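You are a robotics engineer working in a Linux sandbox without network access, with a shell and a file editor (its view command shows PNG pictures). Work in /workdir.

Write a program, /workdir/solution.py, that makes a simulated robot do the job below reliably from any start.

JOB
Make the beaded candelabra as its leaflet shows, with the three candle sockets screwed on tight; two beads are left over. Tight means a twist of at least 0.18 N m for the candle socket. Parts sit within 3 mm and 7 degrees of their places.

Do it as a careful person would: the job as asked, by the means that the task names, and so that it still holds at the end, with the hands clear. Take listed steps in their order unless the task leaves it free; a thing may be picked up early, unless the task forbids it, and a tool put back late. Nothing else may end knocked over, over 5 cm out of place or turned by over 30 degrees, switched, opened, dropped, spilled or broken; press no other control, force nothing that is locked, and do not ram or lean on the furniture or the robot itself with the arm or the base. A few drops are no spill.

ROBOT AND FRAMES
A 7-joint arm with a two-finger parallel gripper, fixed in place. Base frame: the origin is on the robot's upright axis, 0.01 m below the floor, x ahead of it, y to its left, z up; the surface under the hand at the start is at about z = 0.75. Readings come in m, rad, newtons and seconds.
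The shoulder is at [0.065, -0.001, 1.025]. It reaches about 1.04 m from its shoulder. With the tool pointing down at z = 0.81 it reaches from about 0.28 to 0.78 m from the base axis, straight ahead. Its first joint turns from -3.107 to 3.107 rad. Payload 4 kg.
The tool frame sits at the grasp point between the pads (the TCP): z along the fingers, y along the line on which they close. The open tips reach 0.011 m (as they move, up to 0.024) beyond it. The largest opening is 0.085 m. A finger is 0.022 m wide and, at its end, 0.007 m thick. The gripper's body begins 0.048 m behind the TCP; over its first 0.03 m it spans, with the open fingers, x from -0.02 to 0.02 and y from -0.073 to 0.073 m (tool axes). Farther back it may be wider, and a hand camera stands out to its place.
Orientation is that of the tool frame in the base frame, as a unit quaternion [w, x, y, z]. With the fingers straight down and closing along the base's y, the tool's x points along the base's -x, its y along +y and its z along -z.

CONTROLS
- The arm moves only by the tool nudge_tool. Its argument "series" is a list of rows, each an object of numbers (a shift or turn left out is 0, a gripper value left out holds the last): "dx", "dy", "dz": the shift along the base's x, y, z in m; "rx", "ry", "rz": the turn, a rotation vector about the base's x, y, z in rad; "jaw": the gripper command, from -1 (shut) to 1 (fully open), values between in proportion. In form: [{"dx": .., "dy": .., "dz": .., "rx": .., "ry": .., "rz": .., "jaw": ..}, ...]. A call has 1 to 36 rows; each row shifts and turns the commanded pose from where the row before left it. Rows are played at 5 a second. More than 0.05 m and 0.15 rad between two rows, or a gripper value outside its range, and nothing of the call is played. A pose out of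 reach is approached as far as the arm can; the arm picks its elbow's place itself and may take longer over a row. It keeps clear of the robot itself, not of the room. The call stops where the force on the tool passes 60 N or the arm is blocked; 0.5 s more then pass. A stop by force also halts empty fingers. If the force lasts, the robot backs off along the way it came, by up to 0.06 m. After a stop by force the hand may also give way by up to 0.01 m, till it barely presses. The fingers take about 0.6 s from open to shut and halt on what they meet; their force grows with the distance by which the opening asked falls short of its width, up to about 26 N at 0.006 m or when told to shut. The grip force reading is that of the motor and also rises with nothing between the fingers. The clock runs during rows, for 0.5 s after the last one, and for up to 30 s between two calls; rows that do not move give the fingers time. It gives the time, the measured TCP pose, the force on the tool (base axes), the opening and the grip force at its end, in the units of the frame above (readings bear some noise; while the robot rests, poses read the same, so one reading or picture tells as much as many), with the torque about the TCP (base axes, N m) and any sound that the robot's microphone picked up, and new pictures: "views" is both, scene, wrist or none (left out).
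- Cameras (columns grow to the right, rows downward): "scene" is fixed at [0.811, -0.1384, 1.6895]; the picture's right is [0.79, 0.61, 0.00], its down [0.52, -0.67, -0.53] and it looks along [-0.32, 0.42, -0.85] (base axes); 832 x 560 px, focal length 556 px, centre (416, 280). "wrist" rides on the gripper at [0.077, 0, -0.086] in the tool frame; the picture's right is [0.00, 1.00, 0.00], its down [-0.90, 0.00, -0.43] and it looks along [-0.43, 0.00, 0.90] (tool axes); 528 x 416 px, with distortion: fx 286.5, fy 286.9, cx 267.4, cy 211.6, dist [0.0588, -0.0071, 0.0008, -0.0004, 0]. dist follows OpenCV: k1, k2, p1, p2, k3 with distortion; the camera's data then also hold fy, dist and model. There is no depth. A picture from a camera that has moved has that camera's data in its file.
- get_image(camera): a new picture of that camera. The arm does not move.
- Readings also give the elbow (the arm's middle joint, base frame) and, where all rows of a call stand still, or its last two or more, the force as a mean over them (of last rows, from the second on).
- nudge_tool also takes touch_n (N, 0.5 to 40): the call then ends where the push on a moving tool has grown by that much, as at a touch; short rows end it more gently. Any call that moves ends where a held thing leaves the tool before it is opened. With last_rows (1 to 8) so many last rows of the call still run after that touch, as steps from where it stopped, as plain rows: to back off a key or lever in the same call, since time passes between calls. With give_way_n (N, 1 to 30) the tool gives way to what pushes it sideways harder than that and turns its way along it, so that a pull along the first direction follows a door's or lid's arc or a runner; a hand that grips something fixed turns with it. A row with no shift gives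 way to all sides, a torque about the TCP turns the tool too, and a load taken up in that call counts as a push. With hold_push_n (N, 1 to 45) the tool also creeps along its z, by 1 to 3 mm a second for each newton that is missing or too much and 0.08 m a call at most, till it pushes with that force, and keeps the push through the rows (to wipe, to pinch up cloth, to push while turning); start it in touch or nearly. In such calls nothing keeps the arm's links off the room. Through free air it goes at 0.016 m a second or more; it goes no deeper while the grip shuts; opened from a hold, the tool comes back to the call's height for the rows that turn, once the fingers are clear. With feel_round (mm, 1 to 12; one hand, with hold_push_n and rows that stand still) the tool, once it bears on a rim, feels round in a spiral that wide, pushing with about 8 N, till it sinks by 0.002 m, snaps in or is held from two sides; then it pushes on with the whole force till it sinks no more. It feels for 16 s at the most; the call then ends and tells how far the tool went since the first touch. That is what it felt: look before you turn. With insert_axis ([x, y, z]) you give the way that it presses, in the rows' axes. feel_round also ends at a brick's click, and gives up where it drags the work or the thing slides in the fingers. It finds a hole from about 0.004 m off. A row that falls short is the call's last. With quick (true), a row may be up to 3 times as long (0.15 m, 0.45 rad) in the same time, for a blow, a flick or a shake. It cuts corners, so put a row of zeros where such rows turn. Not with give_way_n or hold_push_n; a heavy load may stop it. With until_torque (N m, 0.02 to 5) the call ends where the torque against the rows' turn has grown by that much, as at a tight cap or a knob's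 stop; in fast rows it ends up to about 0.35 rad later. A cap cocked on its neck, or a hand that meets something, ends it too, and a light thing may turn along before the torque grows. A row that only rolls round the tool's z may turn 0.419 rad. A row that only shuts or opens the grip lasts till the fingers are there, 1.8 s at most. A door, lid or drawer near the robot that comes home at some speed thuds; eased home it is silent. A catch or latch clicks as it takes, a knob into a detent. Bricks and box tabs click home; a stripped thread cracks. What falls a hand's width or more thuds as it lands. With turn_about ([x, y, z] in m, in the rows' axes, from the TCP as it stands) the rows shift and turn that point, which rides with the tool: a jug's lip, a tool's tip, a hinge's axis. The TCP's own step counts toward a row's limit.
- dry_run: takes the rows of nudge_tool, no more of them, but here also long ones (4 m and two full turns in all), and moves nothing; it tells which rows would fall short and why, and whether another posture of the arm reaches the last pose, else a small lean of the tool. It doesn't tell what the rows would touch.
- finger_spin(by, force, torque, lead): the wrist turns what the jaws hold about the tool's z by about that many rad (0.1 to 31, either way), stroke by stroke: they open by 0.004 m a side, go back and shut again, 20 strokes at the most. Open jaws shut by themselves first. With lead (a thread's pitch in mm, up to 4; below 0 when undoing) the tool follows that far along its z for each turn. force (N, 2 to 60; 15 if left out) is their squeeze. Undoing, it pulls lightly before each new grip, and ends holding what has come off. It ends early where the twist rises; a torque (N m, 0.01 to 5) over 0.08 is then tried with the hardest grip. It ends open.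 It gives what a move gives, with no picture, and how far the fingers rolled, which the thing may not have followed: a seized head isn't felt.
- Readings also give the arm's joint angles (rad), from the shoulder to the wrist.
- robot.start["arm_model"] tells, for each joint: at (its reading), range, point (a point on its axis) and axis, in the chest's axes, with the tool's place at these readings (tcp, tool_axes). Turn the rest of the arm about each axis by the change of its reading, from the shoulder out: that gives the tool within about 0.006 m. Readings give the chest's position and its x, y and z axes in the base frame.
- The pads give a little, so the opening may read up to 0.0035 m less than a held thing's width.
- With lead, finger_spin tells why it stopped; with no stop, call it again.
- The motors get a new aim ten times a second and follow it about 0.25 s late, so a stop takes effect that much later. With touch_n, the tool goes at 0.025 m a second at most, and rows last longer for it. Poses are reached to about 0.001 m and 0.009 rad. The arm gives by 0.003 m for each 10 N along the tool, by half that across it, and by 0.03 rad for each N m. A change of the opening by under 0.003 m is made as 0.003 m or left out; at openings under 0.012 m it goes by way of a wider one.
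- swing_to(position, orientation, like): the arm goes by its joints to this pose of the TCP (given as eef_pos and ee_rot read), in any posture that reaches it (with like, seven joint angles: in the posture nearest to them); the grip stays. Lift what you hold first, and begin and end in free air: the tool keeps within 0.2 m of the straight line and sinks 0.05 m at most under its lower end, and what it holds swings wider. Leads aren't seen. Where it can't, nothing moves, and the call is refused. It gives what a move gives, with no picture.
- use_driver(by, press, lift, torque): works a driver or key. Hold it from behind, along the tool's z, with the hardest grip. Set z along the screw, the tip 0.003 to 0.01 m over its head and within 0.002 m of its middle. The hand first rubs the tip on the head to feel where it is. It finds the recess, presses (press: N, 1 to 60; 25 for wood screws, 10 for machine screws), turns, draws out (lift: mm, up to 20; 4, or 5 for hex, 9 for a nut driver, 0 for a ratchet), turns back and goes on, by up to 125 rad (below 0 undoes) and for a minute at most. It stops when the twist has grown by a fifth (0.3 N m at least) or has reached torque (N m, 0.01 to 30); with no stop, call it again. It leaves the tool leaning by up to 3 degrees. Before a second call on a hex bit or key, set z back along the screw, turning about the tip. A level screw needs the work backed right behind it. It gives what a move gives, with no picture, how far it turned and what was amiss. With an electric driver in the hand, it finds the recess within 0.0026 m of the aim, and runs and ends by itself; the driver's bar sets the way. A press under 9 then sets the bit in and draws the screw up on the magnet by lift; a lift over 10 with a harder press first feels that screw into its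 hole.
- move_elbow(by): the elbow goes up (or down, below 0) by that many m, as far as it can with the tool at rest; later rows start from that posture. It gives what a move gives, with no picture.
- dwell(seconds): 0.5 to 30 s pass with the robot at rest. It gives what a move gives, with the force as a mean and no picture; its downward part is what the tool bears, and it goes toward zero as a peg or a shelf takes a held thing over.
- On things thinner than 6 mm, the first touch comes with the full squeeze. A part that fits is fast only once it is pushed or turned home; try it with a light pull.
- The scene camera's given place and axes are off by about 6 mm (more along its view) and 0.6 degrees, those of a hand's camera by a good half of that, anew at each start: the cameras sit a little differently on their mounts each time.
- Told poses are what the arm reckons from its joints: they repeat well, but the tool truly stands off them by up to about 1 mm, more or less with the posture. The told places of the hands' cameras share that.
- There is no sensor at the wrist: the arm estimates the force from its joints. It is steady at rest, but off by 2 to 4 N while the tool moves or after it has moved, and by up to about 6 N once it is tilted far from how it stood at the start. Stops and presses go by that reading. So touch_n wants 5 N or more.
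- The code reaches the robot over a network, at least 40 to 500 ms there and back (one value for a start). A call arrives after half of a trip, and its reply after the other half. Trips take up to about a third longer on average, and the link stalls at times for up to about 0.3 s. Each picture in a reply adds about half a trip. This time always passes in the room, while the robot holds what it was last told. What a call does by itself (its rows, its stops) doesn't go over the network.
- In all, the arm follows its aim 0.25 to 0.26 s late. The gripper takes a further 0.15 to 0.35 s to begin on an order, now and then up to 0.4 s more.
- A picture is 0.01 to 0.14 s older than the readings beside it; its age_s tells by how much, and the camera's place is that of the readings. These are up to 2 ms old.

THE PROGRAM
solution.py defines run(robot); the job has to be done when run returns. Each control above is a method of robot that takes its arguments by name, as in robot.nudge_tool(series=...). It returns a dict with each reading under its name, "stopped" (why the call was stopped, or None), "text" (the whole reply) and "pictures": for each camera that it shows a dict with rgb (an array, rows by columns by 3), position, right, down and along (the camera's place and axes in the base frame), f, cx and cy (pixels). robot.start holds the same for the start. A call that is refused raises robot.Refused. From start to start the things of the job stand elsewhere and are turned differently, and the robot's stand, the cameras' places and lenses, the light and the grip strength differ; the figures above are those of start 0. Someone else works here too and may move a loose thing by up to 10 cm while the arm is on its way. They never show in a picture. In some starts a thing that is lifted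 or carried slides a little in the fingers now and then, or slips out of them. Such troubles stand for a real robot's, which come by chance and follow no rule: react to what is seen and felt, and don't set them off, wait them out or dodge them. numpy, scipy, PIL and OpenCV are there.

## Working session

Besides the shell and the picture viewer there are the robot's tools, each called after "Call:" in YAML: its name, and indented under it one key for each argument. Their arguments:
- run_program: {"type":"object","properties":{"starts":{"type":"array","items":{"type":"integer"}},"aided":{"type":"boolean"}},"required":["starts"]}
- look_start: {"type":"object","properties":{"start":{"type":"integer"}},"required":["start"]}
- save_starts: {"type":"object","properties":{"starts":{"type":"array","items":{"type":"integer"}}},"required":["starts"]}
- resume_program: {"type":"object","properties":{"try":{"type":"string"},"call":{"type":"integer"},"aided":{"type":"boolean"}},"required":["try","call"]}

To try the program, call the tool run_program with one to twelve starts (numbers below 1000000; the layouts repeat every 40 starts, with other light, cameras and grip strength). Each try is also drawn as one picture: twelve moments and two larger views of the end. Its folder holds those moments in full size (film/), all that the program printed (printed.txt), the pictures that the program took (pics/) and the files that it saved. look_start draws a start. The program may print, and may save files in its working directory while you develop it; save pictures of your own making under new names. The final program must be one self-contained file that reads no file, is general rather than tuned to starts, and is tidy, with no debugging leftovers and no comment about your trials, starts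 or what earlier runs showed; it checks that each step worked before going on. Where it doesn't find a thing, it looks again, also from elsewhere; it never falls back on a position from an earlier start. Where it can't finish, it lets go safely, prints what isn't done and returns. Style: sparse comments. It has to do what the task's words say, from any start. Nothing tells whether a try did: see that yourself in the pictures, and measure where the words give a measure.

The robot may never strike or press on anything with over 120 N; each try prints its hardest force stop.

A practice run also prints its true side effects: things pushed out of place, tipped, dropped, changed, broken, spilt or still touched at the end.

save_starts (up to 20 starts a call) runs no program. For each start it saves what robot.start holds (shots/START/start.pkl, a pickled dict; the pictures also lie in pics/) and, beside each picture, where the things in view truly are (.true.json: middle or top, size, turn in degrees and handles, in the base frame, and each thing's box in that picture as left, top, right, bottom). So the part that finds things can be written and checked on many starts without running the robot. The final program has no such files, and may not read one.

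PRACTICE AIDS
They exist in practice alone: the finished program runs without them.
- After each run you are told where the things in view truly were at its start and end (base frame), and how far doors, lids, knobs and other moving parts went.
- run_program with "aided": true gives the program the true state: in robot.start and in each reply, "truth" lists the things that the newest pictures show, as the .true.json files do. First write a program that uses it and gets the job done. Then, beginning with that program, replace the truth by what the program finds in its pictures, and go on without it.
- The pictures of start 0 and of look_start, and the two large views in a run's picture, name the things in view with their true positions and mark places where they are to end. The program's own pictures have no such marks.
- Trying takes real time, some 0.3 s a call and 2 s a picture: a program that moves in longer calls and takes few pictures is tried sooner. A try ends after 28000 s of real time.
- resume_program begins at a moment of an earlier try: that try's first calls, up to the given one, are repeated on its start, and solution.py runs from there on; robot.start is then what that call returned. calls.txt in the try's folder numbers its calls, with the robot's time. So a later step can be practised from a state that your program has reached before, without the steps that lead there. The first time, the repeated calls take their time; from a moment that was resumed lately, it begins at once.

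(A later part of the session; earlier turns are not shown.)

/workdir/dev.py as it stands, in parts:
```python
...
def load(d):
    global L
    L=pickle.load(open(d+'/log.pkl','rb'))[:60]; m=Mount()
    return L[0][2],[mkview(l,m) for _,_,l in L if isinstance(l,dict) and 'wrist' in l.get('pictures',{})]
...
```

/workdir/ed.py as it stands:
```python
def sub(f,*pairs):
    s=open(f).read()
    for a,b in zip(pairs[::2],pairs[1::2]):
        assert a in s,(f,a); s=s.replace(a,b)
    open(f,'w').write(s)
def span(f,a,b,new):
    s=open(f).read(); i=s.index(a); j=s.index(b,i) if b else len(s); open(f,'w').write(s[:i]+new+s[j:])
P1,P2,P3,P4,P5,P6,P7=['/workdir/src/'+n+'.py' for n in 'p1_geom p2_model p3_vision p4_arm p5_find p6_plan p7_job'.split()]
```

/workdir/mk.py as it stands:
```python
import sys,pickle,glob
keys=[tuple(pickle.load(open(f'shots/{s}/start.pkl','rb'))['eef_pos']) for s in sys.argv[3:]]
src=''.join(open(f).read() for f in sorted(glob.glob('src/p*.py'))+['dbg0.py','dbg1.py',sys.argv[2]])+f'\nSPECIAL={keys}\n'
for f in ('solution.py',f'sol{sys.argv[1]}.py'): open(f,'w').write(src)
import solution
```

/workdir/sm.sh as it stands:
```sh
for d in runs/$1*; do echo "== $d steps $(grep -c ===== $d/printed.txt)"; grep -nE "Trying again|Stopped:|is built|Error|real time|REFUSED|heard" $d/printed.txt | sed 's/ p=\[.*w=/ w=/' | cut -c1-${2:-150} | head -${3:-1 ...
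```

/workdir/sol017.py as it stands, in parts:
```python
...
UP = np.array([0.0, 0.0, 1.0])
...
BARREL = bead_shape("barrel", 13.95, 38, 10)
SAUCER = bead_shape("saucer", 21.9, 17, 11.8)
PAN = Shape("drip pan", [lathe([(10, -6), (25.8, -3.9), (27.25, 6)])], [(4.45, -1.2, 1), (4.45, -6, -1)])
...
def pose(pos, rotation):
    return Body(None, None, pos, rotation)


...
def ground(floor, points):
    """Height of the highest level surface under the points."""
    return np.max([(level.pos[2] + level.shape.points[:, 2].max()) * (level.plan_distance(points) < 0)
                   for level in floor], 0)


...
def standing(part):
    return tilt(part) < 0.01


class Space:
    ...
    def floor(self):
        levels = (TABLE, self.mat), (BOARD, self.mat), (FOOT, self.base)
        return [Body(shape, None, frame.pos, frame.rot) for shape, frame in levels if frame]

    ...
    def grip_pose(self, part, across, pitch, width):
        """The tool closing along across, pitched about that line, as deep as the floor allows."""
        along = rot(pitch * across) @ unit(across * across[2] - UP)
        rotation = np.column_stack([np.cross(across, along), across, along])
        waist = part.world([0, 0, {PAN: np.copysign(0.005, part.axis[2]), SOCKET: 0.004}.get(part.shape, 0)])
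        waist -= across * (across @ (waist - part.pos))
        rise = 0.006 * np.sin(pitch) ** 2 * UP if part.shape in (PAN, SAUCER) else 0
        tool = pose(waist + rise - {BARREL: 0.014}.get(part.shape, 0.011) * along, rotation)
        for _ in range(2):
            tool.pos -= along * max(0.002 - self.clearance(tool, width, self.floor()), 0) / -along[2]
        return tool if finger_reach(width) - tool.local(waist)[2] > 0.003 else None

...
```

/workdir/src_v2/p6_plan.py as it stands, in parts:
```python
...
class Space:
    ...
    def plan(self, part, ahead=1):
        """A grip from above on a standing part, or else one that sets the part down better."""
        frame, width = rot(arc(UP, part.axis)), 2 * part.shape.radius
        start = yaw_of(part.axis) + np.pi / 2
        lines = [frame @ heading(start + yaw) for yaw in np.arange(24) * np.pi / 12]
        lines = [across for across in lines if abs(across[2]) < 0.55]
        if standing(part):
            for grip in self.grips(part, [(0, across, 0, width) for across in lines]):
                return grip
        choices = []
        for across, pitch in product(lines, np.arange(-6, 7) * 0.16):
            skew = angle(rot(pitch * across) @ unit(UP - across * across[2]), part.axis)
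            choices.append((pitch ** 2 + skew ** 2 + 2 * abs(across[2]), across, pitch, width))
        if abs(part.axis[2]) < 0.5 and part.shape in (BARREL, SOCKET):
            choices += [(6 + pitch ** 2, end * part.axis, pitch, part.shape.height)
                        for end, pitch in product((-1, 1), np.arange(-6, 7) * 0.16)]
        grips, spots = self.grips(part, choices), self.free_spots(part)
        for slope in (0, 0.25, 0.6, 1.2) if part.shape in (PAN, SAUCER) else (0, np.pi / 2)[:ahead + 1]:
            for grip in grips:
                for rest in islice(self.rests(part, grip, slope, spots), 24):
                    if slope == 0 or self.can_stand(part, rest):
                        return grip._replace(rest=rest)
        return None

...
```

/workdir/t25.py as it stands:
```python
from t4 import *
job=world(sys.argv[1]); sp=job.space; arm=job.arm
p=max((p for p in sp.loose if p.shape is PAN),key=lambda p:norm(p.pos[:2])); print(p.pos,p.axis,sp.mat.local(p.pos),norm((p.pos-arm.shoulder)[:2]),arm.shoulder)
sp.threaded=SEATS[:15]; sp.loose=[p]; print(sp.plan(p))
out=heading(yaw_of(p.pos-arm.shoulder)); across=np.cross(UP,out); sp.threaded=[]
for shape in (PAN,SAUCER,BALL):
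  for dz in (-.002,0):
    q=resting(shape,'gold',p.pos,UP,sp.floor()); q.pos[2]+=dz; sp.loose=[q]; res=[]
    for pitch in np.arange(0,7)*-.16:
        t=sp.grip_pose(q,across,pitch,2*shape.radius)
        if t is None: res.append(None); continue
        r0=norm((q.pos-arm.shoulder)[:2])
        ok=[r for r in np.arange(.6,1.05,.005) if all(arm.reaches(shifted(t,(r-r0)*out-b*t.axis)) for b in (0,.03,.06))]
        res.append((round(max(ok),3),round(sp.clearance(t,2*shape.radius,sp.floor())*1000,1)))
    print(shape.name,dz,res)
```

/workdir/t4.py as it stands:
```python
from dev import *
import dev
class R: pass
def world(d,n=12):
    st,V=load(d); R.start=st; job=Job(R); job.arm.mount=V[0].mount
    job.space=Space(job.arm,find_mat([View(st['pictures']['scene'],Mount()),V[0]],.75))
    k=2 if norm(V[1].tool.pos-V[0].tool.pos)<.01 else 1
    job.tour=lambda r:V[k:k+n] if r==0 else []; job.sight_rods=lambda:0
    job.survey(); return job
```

```bash
cd /workdir && export OMP_NUM_THREADS=1 OPENBLAS_NUM_THREADS=1; sed -i 's/round(max(ok),3)/round(max(ok,default=0),3)/; s/across=np.cross(UP,out)/across=-np.cross(UP,out)/; s/np.arange(0,7)\*-.16/np.arange(0,7)*.16/' t25.py; python t25.py runs/015_start25 | tail -6; python - <<'E'
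import json,glob,numpy as np
R=[]
for s in range(40):
    J=json.load(open(glob.glob(f'/workdir/shots/{s}/pics/*scene.true.json')[0]))
    T=J if isinstance(J,list) else J.get('things',J)
    for t in T:
        p=t.get('middle') or t.get('top'); R.append((round(float(np.hypot(p[0]-.06,p[1])),3),s,t['name']))
R.sort(); print(R[-8:],R[:6])
E
```

```text
drip pan -0.002 [(0.71, 2.0), (0.77, 2.0), (0.82, 2.0), None, None, None, None]
drip pan 0 [(0.71, 2.0), (0.77, 2.0), (0.82, 2.0), (0.87, 2.0), (0.915, 2.0), (0, 2.0), (0, 2.0)]
saucer -0.002 [(0.71, 2.0), None, None, None, None, None, None]
saucer 0 [(0.71, 2.0), (0.77, 2.0), (0.825, 2.0), None, None, None, None]
ball -0.002 [(0.71, 2.0), (0.77, 2.0), (0.82, 2.0), (0.87, 2.0), (0.915, 2.0), (0.955, 2.0), (0, 2.0)]
ball 0 [(0.71, 3.3), (0.77, 2.0), (0.82, 2.0), (0.87, 2.0), (0.915, 2.0), (0, 2.0), (0, 2.0)]Traceback (most recent call last):
  File "<stdin>", line 7, in <module>
TypeError: 'NoneType' object is not subscriptable
```

```bash
cd /workdir && export OMP_NUM_THREADS=1 OPENBLAS_NUM_THREADS=1; python - <<'E'
import json,glob,numpy as np
R=[]
for s in range(40):
    J=json.load(open(glob.glob(f'/workdir/shots/{s}/pics/*scene.true.json')[0]))
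    T=J if isinstance(J,list) else J.get('things',J)
    for t in T:
        p=t.get('middle') or t.get('top')
        if p: R.append((round(float(np.hypot(p[0]-.06,p[1])),3),s,t['name']))
R.sort()
for k in ('saucer','ball','barrel','pan','socket'):
    r=[x[:2] for x in R if k in x[2]]; print(k,r[-6:],r[:3])
E
```

```text
saucer [] []
ball [] []
barrel [] []
pan [] []
socket [] []
```

```bash
cd /workdir && head -c 700 shots/0/pics/*scene.true.json
```

```text
{"time_s": 0.0, "things": [{"name": "teal saucer bead", "centre": [0.297, 0.577, 0.768], "size": [0.044, 0.042, 0.017], "yaw": -40.0, "tilt": 0, "foot_top_z": [0.76, 0.777], "box": [419, 150, 439, 166]}, {"name": "pink ball bead", "centre": [0.464, 0.54, 0.776], "size": [0.036, 0.034, 0.032], "yaw": -40.0, "tilt": 0, "foot_top_z": [0.76, 0.792], "box": [474, 193, 491, 211]}, {"name": "cream barrel bead", "centre": [0.185, 0.452, 0.779], "size": [0.028, 0.027, 0.038], "yaw": 152.0, "tilt": 0, "foot_top_z": [0.76, 0.798], "box": [346, 155, 359, 174]}, {"name": "drip pan", "centre": [0.664, 0.398, 0.766], "size": [0.054, 0.054, 0.012], "yaw": -11.0, "tilt": 0, "foot_top_z": [0.76, 0.772], "box"
```

```bash
cd /workdir && export OMP_NUM_THREADS=1 OPENBLAS_NUM_THREADS=1; python - <<'E'
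import json,glob,numpy as np
R=[]
for s in range(40):
    J=json.load(open(glob.glob(f'/workdir/shots/{s}/pics/*scene.true.json')[0]))
    for t in J['things']:
        p=t.get('centre')
        if p: R.append((round(float(np.hypot(p[0]-.06,p[1])),3),s,t['tilt'],t['name']))
R.sort()
for k in ('saucer','ball','barrel','pan','socket'):
    r=[x[:3] for x in R if k in x[3]]; print(k,r[-6:],r[:3])
E
```

```text
saucer [(0.656, 4, 0), (0.658, 24, 0), (0.66, 3, 0), (0.666, 18, 0), (0.669, 6, 0), (0.68, 7, 0)] [(0.283, 15, 0), (0.296, 33, 0), (0.305, 23, 0)]
ball [(0.723, 3, 0), (0.723, 5, 0), (0.728, 6, 0), (0.729, 18, 0), (0.74, 24, 0), (0.75, 16, 80)] [(0.433, 34, 0), (0.446, 15, 0), (0.447, 39, 0)]
barrel [(0.579, 30, 0), (0.584, 16, 0), (0.586, 3, 0), (0.597, 38, 0), (0.611, 2, 0), (0.616, 18, 0)] [(0.272, 23, 0), (0.284, 37, 0), (0.287, 15, 0)]
pan [(0.803, 5, 22), (0.812, 10, 0), (0.815, 30, 26), (0.847, 29, 25), (0.851, 25, 0), (0.852, 29, 0)] [(0.307, 28, 0), (0.319, 32, 0), (0.372, 31, 0)]
socket [(0.722, 39, 89), (0.728, 15, 89), (0.728, 30, 89), (0.745, 36, 89), (0.757, 20, 89), (0.83, 0, 89)] [(0.306, 12, 89), (0.314, 37, 89), (0.329, 23, 89)]
```

```bash
cd /workdir && python - <<'E'
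from ed import *
sub(P6,'''        rise = 0.006 * np.sin(pitch) ** 2 * UP if part.shape in (PAN, SAUCER) else 0
        tool = pose(waist + rise - {BARREL: 0.014}.get(part.shape, 0.011) * along, rotation)
''','''        if standing(part):
            waist[2] += np.clip(ground(self.floor(), part.pos) + part.shape.height / 2 - part.pos[2], 0, 0.003)
        if part.shape in (PAN, SAUCER):
            waist[2] += 0.006 * np.sin(pitch) ** 2
        tool = pose(waist - {BARREL: 0.014}.get(part.shape, 0.011) * along, rotation)
''')
E
sed -n '706,726p' runs/015_start8/printed.txt | cut -c1-190; echo; for n in 91 239 822; do sed -n "$((n-4)),$((n+1))p" runs/015_start4/printed.txt | cut -c1-190; echo; done
```

```text
  #545 nudge 23  t=1476.8 p=[0.6101, 0.165, 0.827] F=[-3.4, -0.8, -0.5] w=0.0703   real=3.5
  #546 move_ 0 {'by': 0.2} t=1478.8 p=[0.6102, 0.1657, 0.8265] F=[-3.3, -0.5, -0.9] w=0.0703  {'out of reach, approached as far as the arm can': 'row 1'} real=1.1
  #547 nudge 1 {'views': 'wrist'} t=1479.9 p=[0.6101, 0.1657, 0.8263] F=[-3.4, -0.5, -1.0] w=0.0703   real=1.0
confirm gold drip pan [ 0.535 -0.132 -0.049] [-0. -0.  1.] [0.92, 0.89]
  #548 nudge 2  t=1481.4 p=[0.6101, 0.1652, 0.8064] F=[-1.8, -0.5, 0.4] w=0.0703   real=0.9
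  #549 nudge 8 {'touch_n': 8} t=1483.8 p=[0.6104, 0.1648, 0.7685] F=[-3.3, -0.4, -1.9] w=0.0703   real=1.5
  #550 nudge 1  t=1485.8 p=[0.61, 0.1648, 0.7684] F=[-2.9, -0.2, -1.5] w=0.0521   real=7.3
  #551 nudge 1 {'views': 'wrist'} t=1486.8 p=[0.61, 0.1648, 0.7684] F=[-3.0, -0.1, -1.6] w=0.0521   real=6.6
closed [ 0.158  0.676 16.119] [ 0.312 -0.022 16.123]
  #552 nudge 26  t=1493.3 p=[0.4949, 0.3587, 0.9564] F=[-2.1, 0.6, -0.9] w=0.0521   real=13.6
  #553 nudge 1 {'views': 'wrist'} t=1494.3 p=[0.4952, 0.3587, 0.9563] F=[-2.4, 0.3, -0.6] w=0.0521   real=1.4
in hand [-1.35   0.018 -1.024] 0.048 0.407
Trying again: the gold drip pan has slid in the fingers
  #554 nudge 1  t=1495.6 p=[0.4952, 0.3587, 0.9562] F=[-2.4, 0.2, -0.8] w=0.0521   real=1.3
  #555 nudge 24  t=1501.4 p=[0.6111, 0.1651, 0.7806] F=[-0.9, 0.5, -1.1] w=0.0525   real=6.9
  #556 nudge 7 {'touch_n': 6} t=1502.2 p=[0.6111, 0.1643, 0.7792] F=[-2.0, -0.5, -0.8] w=0.0 stopped in row 1: the held thing left the tool; the commanded pose is   real=2.8
Trying again: stopped in row 1: the held thing left the tool; the commanded pose is now the measured one
  #557 nudge 1  t=1503.3 p=[0.6111, 0.1643, 0.7793] F=[-2.0, -0.3, -0.8] w=0.0   real=0.8
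  #558 nudge 1  t=1504.8 p=[0.6111, 0.1643, 0.7793] F=[-2.0, -0.3, -0.8] w=0.0201   real=1.0
  #559 nudge 4  t=1506.4 p=[0.6113, 0.1641, 0.8398] F=[-2.5, 0.0, -1.9] w=0.0201   real=1.0
  #560 nudge 10  t=1509.3 p=[0.4618, 0.3888, 1.0119] F=[-2.0, -0.5, -0.9] w=0.0201   real=1.6

  #73 nudge 1  t=164.4 p=[0.1956, 0.5539, 0.784] F=[0.6, 1.5, 2.1] w=0.0277   real=2.7
  #74 nudge 1 {'views': 'wrist'} t=165.2 p=[0.1956, 0.5539, 0.784] F=[0.6, 1.4, 2.1] w=0.0277   real=3.1
closed [-1.046 -0.202 14.491] [-0.588  0.16  14.491]
  #75 nudge 30  t=167.4 p=[0.2915, 0.5542, 0.8121] F=[-0.8, 0.6, -0.8] w=0.0 stopped in row 7: the held thing left the tool; the commanded pose is   real=5.9
Trying again: stopped in row 7: the held thing left the tool; the commanded pose is now the measured one
  #76 nudge 1  t=168.1 p=[0.2916, 0.5542, 0.8122] F=[-0.9, 0.7, -0.7] w=0.0   real=0.8

  #187 nudge 2  t=393.3 p=[0.2309, 0.438, 0.8164] F=[-0.8, 0.4, 2.1] w=0.0604   real=2.0
  #188 nudge 9 {'touch_n': 8} t=395.7 p=[0.2314, 0.439, 0.7754] F=[0.1, -0.4, 2.9] w=0.0604   real=1.6
  #189 nudge 1  t=397.2 p=[0.2313, 0.4389, 0.7754] F=[0.0, -0.5, 2.7] w=0.0   real=0.9
  #190 nudge 1  t=398.6 p=[0.2313, 0.4389, 0.7754] F=[0.1, -0.4, 2.8] w=0.0607   real=0.8
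Trying again: the fingers did not close on the cream saucer
  #191 nudge 4  t=399.9 p=[0.2312, 0.439, 0.8343] F=[0.0, 0.7, 0.8] w=0.0607   real=0.7

  #634 nudge 10  t=1509.6 p=[0.6888, 0.276, 0.7962] F=[-1.8, -0.5, 1.5] w=0.0267   real=6.7
  #635 nudge 20  t=1514.2 p=[0.5276, 0.3623, 0.9706] F=[-1.6, 0.0, 0.7] w=0.0267   real=6.8
  #636 nudge 1 {'views': 'wrist'} t=1515.0 p=[0.5279, 0.3624, 0.971] F=[-1.5, 0.2, 1.0] w=0.0267   real=1.3
in hand [-1.931 -0.005 -1.475] 0.025 0.647
Trying again: the gold socket has slid in the fingers
  #637 nudge 1  t=1515.8 p=[0.5279, 0.3623, 0.9708] F=[-1.4, 0.1, 1.0] w=0.0267   real=1.1
```

```bash
cd /workdir && export OMP_NUM_THREADS=1 OPENBLAS_NUM_THREADS=1; python t25.py runs/015_start25 | tail -7 | cut -c1-160; python mk.py 018 exp4.py; df -h . | tail -1; du -sh runs
```

```text
Grip(tool=<dev.Body object at 0x7fad4d867bd0>, width=0.05450000000000001, opening=0.07050000000000001, room=0.03710345449922602, rest=<dev.Body object at 0x7fad
drip pan -0.002 [(0.71, 2.0), (0.77, 2.0), (0.82, 2.0), (0.87, 2.0), (0.915, 2.0), (0, 2.0), (0, 2.0)]
drip pan 0 [(0.71, 2.0), (0.77, 2.0), (0.82, 2.0), (0.87, 2.0), (0.915, 2.0), (0, 2.0), (0, 2.0)]
saucer -0.002 [(0.71, 2.0), (0.77, 2.0), (0.825, 2.0), (0.87, 2.0), None, None, None]
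saucer 0 [(0.71, 2.0), (0.77, 2.0), (0.825, 2.0), (0.87, 2.0), None, None, None]
ball -0.002 [(0.71, 3.3), (0.77, 2.0), (0.82, 2.0), (0.87, 2.0), (0.915, 2.0), (0, 2.0), (0, 2.0)]
ball 0 [(0.71, 3.3), (0.77, 2.0), (0.82, 2.0), (0.87, 2.0), (0.915, 2.0), (0, 2.0), (0, 2.0)]
/dev/vda        252G  6.7G   75G   9% /
5.2G	runs
```

Call:
run_program:
  starts: [11,15,17,18,19,20,21,22,24,27,28,33]
  aided: true

```text
start 11: the program ran to its end; ended at 1508 s after 508 calls; force stops 0; side effects: none; picture: runs/018_start11/film.png
truly, at the start (base frame, m): teal saucer bead middle [0.327, 0.462, 0.756], turned -50.0 degrees; pink ball bead middle [0.485, 0.397, 0.763], turned -50.0 degrees; cream barrel bead middle [0.179, 0.372, 0.766], turned 83.0 degrees; drip pan middle [0.614, -0.031, 0.753], turned 40.0 degrees; purple barrel bead middle [0.27, 0.413, 0.766], turned -50.0 degrees; cream saucer bead middle [0.251, 0.292, 0.756], turned -177.0 degrees; teal ball bead middle [0.416, 0.465, 0.763], turned -59.0 degrees; pink saucer bead middle [0.377, 0.406, 0.756], turned -50.0 degrees; cream ball bead middle [0.426, 0.346, 0.763], turned -50.0 degrees; drip pan middle [0.77, 0.06, 0.753], turned 100.0 degrees; teal saucer bead middle [0.317, 0.353, 0.756], turned -50.0 degrees; pink ball bead middle [0.386, 0.511, 0.763], turned -50.0 degrees; cream barrel bead middle [0.295, 0.226, 0.766], turned -29.0 degrees; drip pan middle [0.632, 0.249, 0.753], turned -40.0 degrees; candle socket middle [0.598, 0.044, 0.761], turned -86.0 degrees; candle socket middle [0.418, 0.082, 0.761], turned 58.0 degrees
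truly, at the end (base frame, m): teal saucer bead middle [0.603, 0.146, 0.778], turned -74.0 degrees; pink ball bead middle [0.493, 0.276, 0.802], turned -145.0 degrees; cream barrel bead middle [0.602, 0.145, 0.837], turned -54.0 degrees; drip pan middle [0.493, 0.276, 0.862], turned -20.0 degrees; purple barrel bead middle [0.548, 0.21, 0.788], turned -75.0 degrees; cream saucer bead middle [0.548, 0.211, 0.816], turned 72.0 degrees; teal ball bead middle [0.548, 0.21, 0.84], turned -73.0 degrees; pink saucer bead middle [0.548, 0.21, 0.865], turned -167.0 degrees; cream ball bead middle [0.548, 0.21, 0.889], turned -151.0 degrees; drip pan middle [0.548, 0.21, 0.911], turned 38.0 degrees; teal saucer bead middle [0.493, 0.276, 0.778], turned -156.0 degrees; pink ball bead middle [0.602, 0.146, 0.802], turned -165.0 degrees; cream barrel bead middle [0.493, 0.275, 0.837], turned -132.0 degrees; drip pan middle [0.602, 0.146, 0.862], turned -114.0 degrees; candle socket middle [0.603, 0.145, 0.88], turned -146.0 degrees; candle socket middle [0.493, 0.275, 0.88], turned -45.0 degrees

start 15: the program ran to its end; ended at 1912 s after 679 calls; force stops 0; side effects: none; picture: runs/018_start15/film.png
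truly, at the start (base frame, m): teal saucer bead middle [0.527, 0.09, 0.752], turned 153.0 degrees; pink ball bead middle [0.566, -0.055, 0.76], turned 157.0 degrees; cream barrel bead middle [0.335, 0.081, 0.763], turned -144.0 degrees; drip pan middle [0.511, -0.47, 0.75], turned 79.0 degrees; purple barrel bead middle [0.45, 0.096, 0.763], turned 37.0 degrees; cream saucer bead middle [0.342, 0.017, 0.752], turned -56.0 degrees; teal ball bead middle [0.565, 0.012, 0.76], turned -78.0 degrees; pink saucer bead middle [0.509, 0.018, 0.752], turned -93.0 degrees; cream ball bead middle [0.502, -0.059, 0.76], turned -93.0 degrees; drip pan middle [0.456, -0.569, 0.75], turned -54.0 degrees; teal saucer bead middle [0.428, 0.02, 0.752], turned -93.0 degrees; pink ball bead middle [0.588, 0.088, 0.76], turned -93.0 degrees; cream barrel bead middle [0.35, -0.048, 0.763], turned -93.0 degrees; drip pan middle [0.319, -0.439, 0.75], turned -67.0 degrees; candle socket middle [0.57, -0.52, 0.757], turned -105.0 degrees; candle socket middle [0.317, -0.235, 0.757], turned -73.0 degrees
truly, at the end (base frame, m): teal saucer bead middle [0.478, -0.328, 0.774], turned 19.0 degrees; pink ball bead middle [0.498, -0.16, 0.799], turned 54.0 degrees; cream barrel bead middle [0.499, -0.159, 0.834], turned -57.0 degrees; drip pan middle [0.478, -0.328, 0.859], turned 126.0 degrees; purple barrel bead middle [0.488, -0.244, 0.785], turned 27.0 degrees; cream saucer bead middle [0.488, -0.243, 0.812], turned 13.0 degrees; teal ball bead middle [0.488, -0.243, 0.837], turned -85.0 degrees; pink saucer bead middle [0.488, -0.243, 0.861], turned 163.0 degrees; cream ball bead middle [0.488, -0.243, 0.886], turned 163.0 degrees; drip pan middle [0.488, -0.244, 0.907], turned -103.0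 degrees; teal saucer bead middle [0.498, -0.159, 0.774], turned -81.0 degrees; pink ball bead middle [0.478, -0.329, 0.799], turned -87.0 degrees; cream barrel bead middle [0.478, -0.328, 0.834], turned 20.0 degrees; drip pan middle [0.499, -0.159, 0.859], turned 0.0 degrees; candle socket middle [0.488, -0.244, 0.925], turned -78.0 degrees; candle socket middle [0.498, -0.159, 0.876], turned -75.0 degrees

start 17: the program ran to its end; ended at 1486 s after 559 calls; force stops 0; side effects: none; picture: runs/018_start17/film.png
truly, at the start (base frame, m): teal saucer bead middle [0.272, 0.536, 0.755], turned -46.0 degrees; pink ball bead middle [0.434, 0.481, 0.763], turned -46.0 degrees; cream barrel bead middle [0.146, 0.41, 0.766], turned -135.0 degrees; drip pan middle [0.682, 0.209, 0.753], turned 54.0 degrees; purple barrel bead middle [0.186, 0.489, 0.766], turned -19.0 degrees; cream saucer bead middle [0.212, 0.374, 0.755], turned -46.0 degrees; teal ball bead middle [0.381, 0.533, 0.763], turned -46.0 degrees; pink saucer bead middle [0.325, 0.483, 0.755], turned -46.0 degrees; cream ball bead middle [0.377, 0.427, 0.763], turned -46.0 degrees; drip pan middle [0.702, -0.035, 0.751], turned 174.0 degrees; teal saucer bead middle [0.269, 0.426, 0.755], turned -46.0 degrees; pink ball bead middle [0.328, 0.589, 0.763], turned -46.0 degrees; cream barrel bead middle [0.24, 0.301, 0.766], turned 99.0 degrees; drip pan middle [0.585, 0.109, 0.753], turned 81.0 degrees; candle socket middle [0.501, 0.166, 0.761], turned -101.0 degrees; candle socket middle [0.523, 0.016, 0.761], turned 180.0 degrees
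truly, at the end (base frame, m): teal saucer bead middle [0.568, 0.237, 0.777], turned -60.0 degrees; pink ball bead middle [0.45, 0.361, 0.802], turned -146.0 degrees; cream barrel bead middle [0.567, 0.238, 0.837], turned 91.0 degrees; drip pan middle [0.509, 0.298, 0.911], turned 93.0 degrees; purple barrel bead middle [0.509, 0.298, 0.788], turned -15.0 degrees; cream saucer bead middle [0.508, 0.298, 0.815], turned 175.0 degrees; teal ball bead middle [0.509, 0.298, 0.84], turned -160.0 degrees; pink saucer bead middle [0.509, 0.299, 0.864], turned -168.0 degrees; cream ball bead middle [0.509, 0.299, 0.889], turned -154.0 degrees; drip pan middle [0.567, 0.237, 0.862], turned -151.0 degrees; teal saucer bead middle [0.45, 0.36, 0.777], turned -54.0 degrees; pink ball bead middle [0.567, 0.237, 0.802], turned -179.0 degrees; cream barrel bead middle [0.45, 0.36, 0.837], turned -17.0 degrees; drip pan middle [0.45, 0.36, 0.862], turned 125.0 degrees; candle socket middle [0.567, 0.237, 0.879], turned -29.0 degrees; candle socket middle [0.45, 0.36, 0.879], turned -72.0 degrees

start 18: the program ran to its end; ended at 811 s after 409 calls; force stops 0; side effects: none; picture: runs/018_start18/film.png
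truly, at the start (base frame, m): teal saucer bead middle [0.265, 0.634, 0.768], turned -50.0 degrees; pink ball bead middle [0.428, 0.549, 0.775], turned 37.0 degrees; cream barrel bead middle [0.15, 0.559, 0.778], turned -129.0 degrees; drip pan middle [0.449, 0.261, 0.765], turned 30.0 degrees; purple barrel bead middle [0.19, 0.602, 0.778], turned -57.0 degrees; cream saucer bead middle [0.195, 0.476, 0.768], turned -50.0 degrees; teal ball bead middle [0.374, 0.624, 0.775], turned -50.0 degrees; pink saucer bead middle [0.3, 0.57, 0.768], turned -28.0 degrees; cream ball bead middle [0.355, 0.532, 0.775], turned 31.0 degrees; drip pan middle [0.789, 0.147, 0.764], turned 140.0 degrees; teal saucer bead middle [0.255, 0.524, 0.768], turned -50.0 degrees; pink ball bead middle [0.339, 0.673, 0.775], turned 144.0 degrees; cream barrel bead middle [0.245, 0.377, 0.778], turned 94.0 degrees; drip pan middle [0.494, 0.152, 0.765], turned -154.0 degrees; candle socket middle [0.656, 0.246, 0.773], turned 121.0 degrees; candle socket middle [0.564, 0.457, 0.773], turned 13.0 degrees
truly, at the end (base frame, m): teal saucer bead middle [0.541, 0.317, 0.79], turned 173.0 degrees; pink ball bead middle [0.432, 0.447, 0.814], turned 17.0 degrees; cream barrel bead middle [0.541, 0.318, 0.849], turned 89.0 degrees; drip pan middle [0.449, 0.261, 0.765], turned 30.0 degrees; purple barrel bead middle [0.487, 0.382, 0.8], turned 6.0 degrees; cream saucer bead middle [0.487, 0.382, 0.827], turned -99.0 degrees; teal ball bead middle [0.486, 0.382, 0.852], turned 33.0 degrees; pink saucer bead middle [0.486, 0.382, 0.876], turned -60.0 degrees; cream ball bead middle [0.486, 0.382, 0.901], turned -3.0 degrees; drip pan middle [0.789, 0.147, 0.763], turned 140.0 degrees; teal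 saucer bead middle [0.432, 0.447, 0.79], turned 16.0 degrees; pink ball bead middle [0.541, 0.318, 0.814], turned 71.0 degrees; cream barrel bead middle [0.431, 0.447, 0.849], turned 61.0 degrees; drip pan middle [0.431, 0.447, 0.874], turned -27.0 degrees; candle socket middle [0.659, 0.248, 0.773], turned 35.0 degrees; candle socket middle [0.565, 0.453, 0.773], turned -71.0 degrees

start 19: the program ran to its end; ended at 2090 s after 893 calls; force stops 0; side effects: none; picture: runs/018_start19/film.png
truly, at the start (base frame, m): teal saucer bead middle [0.182, 0.629, 0.763], turned 130.0 degrees; pink ball bead middle [0.347, 0.558, 0.771], turned 73.0 degrees; cream barrel bead middle [0.054, 0.507, 0.774], turned -88.0 degrees; drip pan middle [0.645, 0.245, 0.761], turned -151.0 degrees; purple barrel bead middle [0.128, 0.519, 0.774], turned -58.0 degrees; cream saucer bead middle [0.138, 0.44, 0.763], turned -46.0 degrees; teal ball bead middle [0.308, 0.598, 0.771], turned -46.0 degrees; pink saucer bead middle [0.218, 0.571, 0.763], turned 169.0 degrees; cream ball bead middle [0.289, 0.49, 0.771], turned -95.0 degrees; drip pan middle [0.662, 0.052, 0.757], turned 148.0 degrees; teal saucer bead middle [0.195, 0.492, 0.763], turned -46.0 degrees; pink ball bead middle [0.247, 0.648, 0.771], turned -16.0 degrees; cream barrel bead middle [0.16, 0.385, 0.774], turned 16.0 degrees; drip pan middle [0.54, 0.155, 0.761], turned -99.0 degrees; candle socket middle [0.456, 0.175, 0.769], turned 6.0 degrees; candle socket middle [0.436, 0.257, 0.769], turned 61.0 degrees
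truly, at the end (base frame, m): teal saucer bead middle [0.493, 0.302, 0.785], turned -33.0 degrees; pink ball bead middle [0.376, 0.425, 0.81], turned 49.0 degrees; cream barrel bead middle [0.493, 0.301, 0.845], turned -120.0 degrees; drip pan middle [0.435, 0.363, 0.918], turned -145.0 degrees; purple barrel bead middle [0.435, 0.363, 0.796], turned -109.0 degrees; cream saucer bead middle [0.435, 0.363, 0.823], turned 19.0 degrees; teal ball bead middle [0.434, 0.364, 0.848], turned -85.0 degrees; pink saucer bead middle [0.435, 0.363, 0.872], turned -120.0 degrees; cream ball bead middle [0.434, 0.364, 0.896], turned -19.0 degrees; drip pan middle [0.493, 0.301, 0.87], turned 100.0 degrees; teal saucer bead middle [0.376, 0.425, 0.785], turned -94.0 degrees; pink ball bead middle [0.493, 0.301, 0.81], turned -41.0 degrees; cream barrel bead middle [0.376, 0.426, 0.845], turned -20.0 degrees; drip pan middle [0.376, 0.425, 0.87], turned 24.0 degrees; candle socket middle [0.376, 0.426, 0.887], turned -36.0 degrees; candle socket middle [0.439, 0.255, 0.768], turned -24.0 degrees

start 20: the program ran to its end; ended at 1377 s after 512 calls; force stops 0; side effects: none; picture: runs/018_start20/film.png
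truly, at the start (base frame, m): teal saucer bead middle [0.491, 0.192, 0.752], turned -149.0 degrees; pink ball bead middle [0.595, 0.033, 0.759], turned -85.0 degrees; cream barrel bead middle [0.352, 0.143, 0.762], turned -82.0 degrees; drip pan middle [0.617, -0.331, 0.749], turned -74.0 degrees; purple barrel bead middle [0.396, 0.201, 0.762], turned -30.0 degrees; cream saucer bead middle [0.355, 0.089, 0.752], turned -85.0 degrees; teal ball bead middle [0.586, 0.107, 0.759], turned -85.0 degrees; pink saucer bead middle [0.495, 0.107, 0.752], turned -177.0 degrees; cream ball bead middle [0.533, 0.025, 0.759], turned -139.0 degrees; drip pan middle [0.547, -0.5, 0.749], turned -152.0 degrees; teal saucer bead middle [0.432, 0.094, 0.752], turned -85.0 degrees; pink ball bead middle [0.58, 0.184, 0.759], turned -85.0 degrees; cream barrel bead middle [0.39, 0.012, 0.762], turned -176.0 degrees; drip pan middle [0.429, -0.334, 0.749], turned -10.0 degrees; candle socket middle [0.708, -0.392, 0.747], turned -18.0 degrees; candle socket middle [0.366, -0.235, 0.757], turned 103.0 degrees
truly, at the end (base frame, m): teal saucer bead middle [0.547, -0.239, 0.774], turned -148.0 degrees; pink ball bead middle [0.532, -0.07, 0.798], turned -167.0 degrees; cream barrel bead middle [0.531, -0.071, 0.833], turned -90.0 degrees; drip pan middle [0.547, -0.239, 0.858], turned -142.0 degrees; purple barrel bead middle [0.539, -0.154, 0.784], turned -23.0 degrees; cream saucer bead middle [0.54, -0.155, 0.812], turned 0.0 degrees; teal ball bead middle [0.539, -0.155, 0.836], turned -72.0 degrees; pink saucer bead middle [0.539, -0.155, 0.86], turned -172.0 degrees; cream ball bead middle [0.539, -0.155, 0.885], turned 125.0 degrees; drip pan middle [0.539, -0.155,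 0.907], turned -86.0 degrees; teal saucer bead middle [0.531, -0.07, 0.774], turned -103.0 degrees; pink ball bead middle [0.547, -0.239, 0.798], turned -89.0 degrees; cream barrel bead middle [0.547, -0.24, 0.833], turned 106.0 degrees; drip pan middle [0.531, -0.07, 0.858], turned 51.0 degrees; candle socket middle [0.539, -0.155, 0.924], turned 173.0 degrees; candle socket middle [0.531, -0.07, 0.875], turned -82.0 degrees

start 21: the program ran to its end; ended at 1767 s after 628 calls; force stops 0; side effects: none; picture: runs/018_start21/film.png
truly, at the start (base frame, m): teal saucer bead middle [0.317, 0.559, 0.766], turned -51.0 degrees; pink ball bead middle [0.474, 0.491, 0.774], turned -51.0 degrees; cream barrel bead middle [0.174, 0.467, 0.777], turned 144.0 degrees; drip pan middle [0.404, 0.184, 0.764], turned -93.0 degrees; purple barrel bead middle [0.283, 0.523, 0.777], turned 117.0 degrees; cream saucer bead middle [0.244, 0.403, 0.766], turned -51.0 degrees; teal ball bead middle [0.423, 0.527, 0.774], turned -61.0 degrees; pink saucer bead middle [0.366, 0.502, 0.766], turned -51.0 degrees; cream ball bead middle [0.413, 0.441, 0.774], turned -51.0 degrees; drip pan middle [0.786, 0.024, 0.761], turned -73.0 degrees; teal saucer bead middle [0.305, 0.45, 0.766], turned -51.0 degrees; pink ball bead middle [0.354, 0.612, 0.774], turned 128.0 degrees; cream barrel bead middle [0.262, 0.336, 0.777], turned -129.0 degrees; drip pan middle [0.621, 0.082, 0.764], turned 167.0 degrees; candle socket middle [0.572, 0.417, 0.772], turned -54.0 degrees; candle socket middle [0.537, 0.15, 0.772], turned -98.0 degrees
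truly, at the end (base frame, m): teal saucer bead middle [0.588, 0.238, 0.788], turned -79.0 degrees; pink ball bead middle [0.481, 0.37, 0.813], turned -63.0 degrees; cream barrel bead middle [0.481, 0.37, 0.848], turned -156.0 degrees; drip pan middle [0.481, 0.371, 0.873], turned 17.0 degrees; purple barrel bead middle [0.534, 0.305, 0.799], turned 64.0 degrees; cream saucer bead middle [0.534, 0.305, 0.826], turned 166.0 degrees; teal ball bead middle [0.535, 0.304, 0.851], turned -73.0 degrees; pink saucer bead middle [0.534, 0.305, 0.875], turned -58.0 degrees; cream ball bead middle [0.534, 0.305, 0.9], turned -166.0 degrees; drip pan middle [0.534, 0.304, 0.922], turned 121.0 degrees; teal saucer bead middle [0.481, 0.371, 0.788], turned -94.0 degrees; pink ball bead middle [0.588, 0.237, 0.813], turned 10.0 degrees; cream barrel bead middle [0.588, 0.238, 0.848], turned -113.0 degrees; drip pan middle [0.588, 0.238, 0.873], turned 94.0 degrees; candle socket middle [0.534, 0.304, 0.939], turned 39.0 degrees; candle socket middle [0.481, 0.37, 0.89], turned -52.0 degrees

start 22: the program ran to its end; ended at 1579 s after 602 calls; force stops 0; side effects: none; picture: runs/018_start22/film.png
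truly, at the start (base frame, m): teal saucer bead middle [0.509, 0.338, 0.749], turned -16.0 degrees; pink ball bead middle [0.585, 0.176, 0.757], turned -87.0 degrees; cream barrel bead middle [0.356, 0.342, 0.76], turned 50.0 degrees; drip pan middle [0.609, -0.179, 0.747], turned 7.0 degrees; purple barrel bead middle [0.41, 0.324, 0.76], turned 173.0 degrees; cream saucer bead middle [0.347, 0.24, 0.749], turned -87.0 degrees; teal ball bead middle [0.579, 0.251, 0.757], turned -87.0 degrees; pink saucer bead middle [0.505, 0.249, 0.749], turned -87.0 degrees; cream ball bead middle [0.527, 0.152, 0.757], turned -89.0 degrees; drip pan middle [0.47, -0.291, 0.747], turned 84.0 degrees; teal saucer bead middle [0.424, 0.242, 0.749], turned -87.0 degrees; pink ball bead middle [0.569, 0.361, 0.757], turned -4.0 degrees; cream barrel bead middle [0.345, 0.18, 0.76], turned -12.0 degrees; drip pan middle [0.655, -0.262, 0.747], turned -160.0 degrees; candle socket middle [0.621, -0.006, 0.755], turned -21.0 degrees; candle socket middle [0.384, -0.139, 0.755], turned -112.0 degrees
truly, at the end (base frame, m): teal saucer bead middle [0.528, -0.096, 0.771], turned -50.0 degrees; pink ball bead middle [0.519, 0.075, 0.796], turned -1.0 degrees; cream barrel bead middle [0.528, -0.095, 0.831], turned -94.0 degrees; drip pan middle [0.528, -0.095, 0.856], turned -76.0 degrees; purple barrel bead middle [0.524, -0.01, 0.782], turned 128.0 degrees; cream saucer bead middle [0.523, -0.01, 0.809], turned 132.0 degrees; teal ball bead middle [0.524, -0.01, 0.834], turned 145.0 degrees; pink saucer bead middle [0.523, -0.01, 0.858], turned -101.0 degrees; cream ball bead middle [0.523, -0.01, 0.883], turned 31.0 degrees; drip pan middle [0.518, 0.074, 0.856], turned 113.0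 degrees; teal saucer bead middle [0.518, 0.074, 0.771], turned -131.0 degrees; pink ball bead middle [0.528, -0.095, 0.796], turned -153.0 degrees; cream barrel bead middle [0.518, 0.074, 0.831], turned 60.0 degrees; drip pan middle [0.523, -0.011, 0.905], turned 123.0 degrees; candle socket middle [0.528, -0.095, 0.873], turned 155.0 degrees; candle socket middle [0.519, 0.075, 0.873], turned -86.0 degrees

start 24: the program ran to its end; ended at 1730 s after 639 calls; force stops 0; side effects: none; picture: runs/018_start24/film.png
truly, at the start (base frame, m): teal saucer bead middle [0.31, 0.609, 0.759], turned -49.0 degrees; pink ball bead middle [0.451, 0.511, 0.766], turned 59.0 degrees; cream barrel bead middle [0.19, 0.523, 0.769], turned -71.0 degrees; drip pan middle [0.524, 0.17, 0.756], turned 80.0 degrees; purple barrel bead middle [0.23, 0.549, 0.769], turned -65.0 degrees; cream saucer bead middle [0.242, 0.45, 0.759], turned -49.0 degrees; teal ball bead middle [0.403, 0.596, 0.766], turned 50.0 degrees; pink saucer bead middle [0.361, 0.554, 0.759], turned -49.0 degrees; cream ball bead middle [0.393, 0.481, 0.766], turned 60.0 degrees; drip pan middle [0.819, 0.141, 0.756], turned 176.0 degrees; teal saucer bead middle [0.301, 0.499, 0.759], turned -49.0 degrees; pink ball bead middle [0.355, 0.679, 0.766], turned -163.0 degrees; cream barrel bead middle [0.293, 0.395, 0.769], turned -49.0 degrees; drip pan middle [0.63, 0.214, 0.756], turned -64.0 degrees; candle socket middle [0.593, 0.457, 0.764], turned 56.0 degrees; candle socket middle [0.594, 0.114, 0.764], turned -69.0 degrees
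truly, at the end (base frame, m): teal saucer bead middle [0.59, 0.297, 0.781], turned 173.0 degrees; pink ball bead middle [0.479, 0.426, 0.805], turned 151.0 degrees; cream barrel bead middle [0.59, 0.298, 0.84], turned -83.0 degrees; drip pan middle [0.478, 0.426, 0.865], turned -155.0 degrees; purple barrel bead middle [0.535, 0.362, 0.791], turned -74.0 degrees; cream saucer bead middle [0.535, 0.362, 0.819], turned -77.0 degrees; teal ball bead middle [0.534, 0.362, 0.843], turned 28.0 degrees; pink saucer bead middle [0.534, 0.362, 0.867], turned -168.0 degrees; cream ball bead middle [0.535, 0.362, 0.892], turned 52.0 degrees; drip pan middle [0.535, 0.362, 0.914], turned -83.0 degrees; teal saucer bead middle [0.479, 0.426, 0.781], turned -99.0 degrees; pink ball bead middle [0.59, 0.297, 0.805], turned -144.0 degrees; cream barrel bead middle [0.479, 0.426, 0.84], turned 38.0 degrees; drip pan middle [0.591, 0.298, 0.865], turned -145.0 degrees; candle socket middle [0.59, 0.297, 0.882], turned 19.0 degrees; candle socket middle [0.479, 0.426, 0.882], turned 49.0 degrees

start 27: the program ran to its end; ended at 1589 s after 608 calls; force stops 0; side effects: none; picture: runs/018_start27/film.png
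truly, at the start (base frame, m): teal saucer bead middle [0.295, 0.588, 0.764], turned -43.0 degrees; pink ball bead middle [0.462, 0.516, 0.772], turned 36.0 degrees; cream barrel bead middle [0.176, 0.462, 0.775], turned 23.0 degrees; drip pan middle [0.718, 0.297, 0.762], turned -127.0 degrees; purple barrel bead middle [0.214, 0.494, 0.775], turned 144.0 degrees; cream saucer bead middle [0.228, 0.395, 0.764], turned 108.0 degrees; teal ball bead middle [0.404, 0.591, 0.772], turned -43.0 degrees; pink saucer bead middle [0.351, 0.538, 0.764], turned -43.0 degrees; cream ball bead middle [0.406, 0.484, 0.772], turned -43.0 degrees; drip pan middle [0.745, 0.032, 0.761], turned 49.0 degrees; teal saucer bead middle [0.317, 0.48, 0.764], turned 164.0 degrees; pink ball bead middle [0.32, 0.656, 0.772], turned -140.0 degrees; cream barrel bead middle [0.298, 0.381, 0.775], turned 104.0 degrees; drip pan middle [0.626, 0.195, 0.762], turned -49.0 degrees; candle socket middle [0.631, 0.393, 0.77], turned 91.0 degrees; candle socket middle [0.442, 0.253, 0.77], turned 67.0 degrees
truly, at the end (base frame, m): teal saucer bead middle [0.607, 0.306, 0.786], turned -60.0 degrees; pink ball bead middle [0.482, 0.422, 0.811], turned 34.0 degrees; cream barrel bead middle [0.606, 0.306, 0.846], turned -106.0 degrees; drip pan middle [0.545, 0.364, 0.92], turned -16.0 degrees; purple barrel bead middle [0.545, 0.364, 0.797], turned 137.0 degrees; cream saucer bead middle [0.545, 0.364, 0.824], turned 102.0 degrees; teal ball bead middle [0.544, 0.365, 0.849], turned -137.0 degrees; pink saucer bead middle [0.545, 0.364, 0.873], turned -163.0 degrees; cream ball bead middle [0.545, 0.364, 0.898], turned -146.0 degrees; drip pan middle [0.607, 0.307, 0.871], turned 30.0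 degrees; teal saucer bead middle [0.482, 0.422, 0.786], turned 76.0 degrees; pink ball bead middle [0.607, 0.306, 0.811], turned 107.0 degrees; cream barrel bead middle [0.482, 0.422, 0.846], turned 103.0 degrees; drip pan middle [0.483, 0.422, 0.871], turned -14.0 degrees; candle socket middle [0.607, 0.306, 0.888], turned -26.0 degrees; candle socket middle [0.482, 0.422, 0.888], turned -135.0 degrees

start 28: the program ran to its end; ended at 2082 s after 639 calls; force stops 0; side effects: none; picture: runs/018_start28/film.png
truly, at the start (base frame, m): teal saucer bead middle [0.506, 0.267, 0.752], turned 72.0 degrees; pink ball bead middle [0.579, 0.128, 0.759], turned -88.0 degrees; cream barrel bead middle [0.362, 0.253, 0.762], turned -90.0 degrees; drip pan middle [0.338, -0.13, 0.749], turned 172.0 degrees; purple barrel bead middle [0.42, 0.275, 0.762], turned -88.0 degrees; cream saucer bead middle [0.343, 0.197, 0.752], turned -88.0 degrees; teal ball bead middle [0.575, 0.202, 0.759], turned -88.0 degrees; pink saucer bead middle [0.501, 0.202, 0.752], turned -88.0 degrees; cream ball bead middle [0.484, 0.148, 0.759], turned -93.0 degrees; drip pan middle [0.525, -0.397, 0.749], turned 175.0 degrees; teal saucer bead middle [0.42, 0.198, 0.752], turned -88.0 degrees; pink ball bead middle [0.573, 0.279, 0.759], turned -88.0 degrees; cream barrel bead middle [0.348, 0.122, 0.762], turned -88.0 degrees; drip pan middle [0.419, -0.171, 0.749], turned -85.0 degrees; candle socket middle [0.573, -0.234, 0.757], turned -34.0 degrees; candle socket middle [0.497, -0.219, 0.757], turned -54.0 degrees
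truly, at the end (base frame, m): teal saucer bead middle [0.491, -0.133, 0.774], turned -38.0 degrees; pink ball bead middle [0.501, 0.037, 0.798], turned -118.0 degrees; cream barrel bead middle [0.491, -0.133, 0.833], turned -122.0 degrees; drip pan middle [0.501, 0.037, 0.858], turned 28.0 degrees; purple barrel bead middle [0.496, -0.048, 0.784], turned -109.0 degrees; cream saucer bead middle [0.496, -0.048, 0.812], turned 139.0 degrees; teal ball bead middle [0.496, -0.049, 0.836], turned -102.0 degrees; pink saucer bead middle [0.496, -0.049, 0.861], turned 132.0 degrees; cream ball bead middle [0.496, -0.049, 0.885], turned 151.0 degrees; drip pan middle [0.496, -0.049, 0.907], turned -136.0 degrees; teal saucer bead middle [0.5, 0.036, 0.774], turned -140.0 degrees; pink ball bead middle [0.49, -0.133, 0.798], turned 131.0 degrees; cream barrel bead middle [0.501, 0.037, 0.833], turned -9.0 degrees; drip pan middle [0.491, -0.133, 0.858], turned 176.0 degrees; candle socket middle [0.496, -0.048, 0.924], turned -72.0 degrees; candle socket middle [0.491, -0.133, 0.875], turned -59.0 degrees

start 33: the program ran to its end; ended at 1645 s after 556 calls; force stops 0; side effects: none; picture: runs/018_start33/film.png
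truly, at the start (base frame, m): teal saucer bead middle [0.489, 0.205, 0.762], turned -84.0 degrees; pink ball bead middle [0.557, 0.073, 0.769], turned -173.0 degrees; cream barrel bead middle [0.336, 0.187, 0.772], turned -84.0 degrees; drip pan middle [0.66, -0.373, 0.759], turned -151.0 degrees; purple barrel bead middle [0.382, 0.224, 0.772], turned 124.0 degrees; cream saucer bead middle [0.326, 0.13, 0.762], turned 25.0 degrees; teal ball bead middle [0.573, 0.135, 0.769], turned -84.0 degrees; pink saucer bead middle [0.481, 0.136, 0.762], turned -120.0 degrees; cream ball bead middle [0.505, 0.053, 0.769], turned -84.0 degrees; drip pan middle [0.42, -0.504, 0.759], turned -54.0 degrees; teal saucer bead middle [0.398, 0.137, 0.762], turned -47.0 degrees; pink ball bead middle [0.565, 0.212, 0.769], turned -84.0 degrees; cream barrel bead middle [0.363, 0.006, 0.772], turned -94.0 degrees; drip pan middle [0.362, -0.337, 0.759], turned 175.0 degrees; candle socket middle [0.519, -0.345, 0.767], turned -128.0 degrees; candle socket middle [0.424, -0.222, 0.767], turned 42.0 degrees
truly, at the end (base frame, m): teal saucer bead middle [0.54, -0.212, 0.784], turned 140.0 degrees; pink ball bead middle [0.522, -0.043, 0.808], turned 106.0 degrees; cream barrel bead middle [0.539, -0.212, 0.843], turned 140.0 degrees; drip pan middle [0.531, -0.128, 0.917], turned -103.0 degrees; purple barrel bead middle [0.531, -0.127, 0.794], turned -5.0 degrees; cream saucer bead middle [0.531, -0.127, 0.822], turned 63.0 degrees; teal ball bead middle [0.53, -0.128, 0.846], turned 170.0 degrees; pink saucer bead middle [0.53, -0.128, 0.871], turned -120.0 degrees; cream ball bead middle [0.53, -0.127, 0.895], turned 169.0 degrees; drip pan middle [0.54, -0.212, 0.868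], turned -95.0 degrees; teal saucer bead middle [0.521, -0.043, 0.784], turned -31.0 degrees; pink ball bead middle [0.54, -0.212, 0.808], turned -92.0 degrees; cream barrel bead middle [0.521, -0.043, 0.843], turned 178.0 degrees; drip pan middle [0.521, -0.044, 0.868], turned 127.0 degrees; candle socket middle [0.539, -0.212, 0.886], turned 102.0 degrees; candle socket middle [0.521, -0.043, 0.886], turned -79.0 degrees
```

```bash
cd /workdir; sh sm.sh 018 150 12
```

```text
== runs/018_start11 steps 17
673:The candelabra is built and its three sockets are tight.
676:real time 2993
== runs/018_start15 steps 17
130:Trying again: the fingers did not close on the teal saucer
704:Trying again: the base is no longer where it was
864:The candelabra is built and its three sockets are tight.
867:real time 3418
== runs/018_start17 steps 17
97:Trying again: the teal saucer is no longer where it was
735:The candelabra is built and its three sockets are tight.
738:real time 2819
== runs/018_start18 steps 13
414:Trying again: stopped in row 4: the arm was blocked (forearm on something outside); the commanded pose is now the measured one
475:Trying again: stopped in row 1: the arm was blocked (forearm on something outside); the commanded pose is now the measured one
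536:Trying again: stopped in row 4: the arm was blocked; the commanded pose is now the measured one
538:Trying again: stopped in row 3: the arm was blocked; the commanded pose is now the measured one
540:Trying again: stopped in row 4: the arm was blocked; the commanded pose is now the measured one
542:Trying again: stopped in row 4: the arm was blocked; the commanded pose is now the measured one
544:Trying again: stopped in row 3: the arm was blocked; the commanded pose is now the measured one
546:Trying again: stopped in row 3: the arm was blocked (forearm on something outside); the commanded pose is now the measured one
547:Stopped: a step failed again and again. Not done: gold socket on rod 1, gold drip pan on rod 3, gold socket on rod 3, gold drip pan on rod 2, gold
550:real time 960
== runs/018_start19 steps 17
155:Trying again: the cream barrel is no longer where it was
583:Trying again: the gold socket cannot be reached
742:Trying again: the gold socket cannot be reached
796:Trying again: the gold socket cannot be reached
849:Trying again: the gold socket cannot be reached
901:Trying again: the gold socket cannot be reached
953:Trying again: the gold socket cannot be reached
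1005:Trying again: the gold socket cannot be reached
1057:Trying again: the gold socket cannot be reached
1109:Trying again: the gold socket cannot be reached
1110:Stopped: a step failed again and again. Not done: gold socket on rod 2.
1113:real time 2912
== runs/018_start20 steps 17
676:The candelabra is built and its three sockets are tight.
679:real time 2705
== runs/018_start21 steps 17
123:Trying again: the pink ball is no longer where it was
327:Trying again: stopped in row 10: the held thing left the tool; the commanded pose is now the measured one
819:The candelabra is built and its three sockets are tight.
822:real time 3301
== runs/018_start22 steps 17
162:Trying again: stopped in row 6: the held thing left the tool; the commanded pose is now the measured one
779:The candelabra is built and its three sockets are tight.
782:real time 2987
== runs/018_start24 steps 17
445:Trying again: the gold socket has slid in the fingers
725:Trying again: the gold socket has slid in the fingers
820:The candelabra is built and its three sockets are tight.
823:real time 3140
== runs/018_start27 steps 17
660:Trying again: stopped in row 10: the held thing left the tool; the commanded pose is now the measured one
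789:The candelabra is built and its three sockets are tight.
792:real time 3068
== runs/018_start28 steps 17
557:Trying again: the socket does not come tight
633:Trying again: the base is no longer where it was
814:The candelabra is built and its three sockets are tight.
817:real time 4260
== runs/018_start33 steps 17
494:Trying again: the gold socket is no longer where it was
728:The candelabra is built and its three sockets are tight.
731:real time 3074
```

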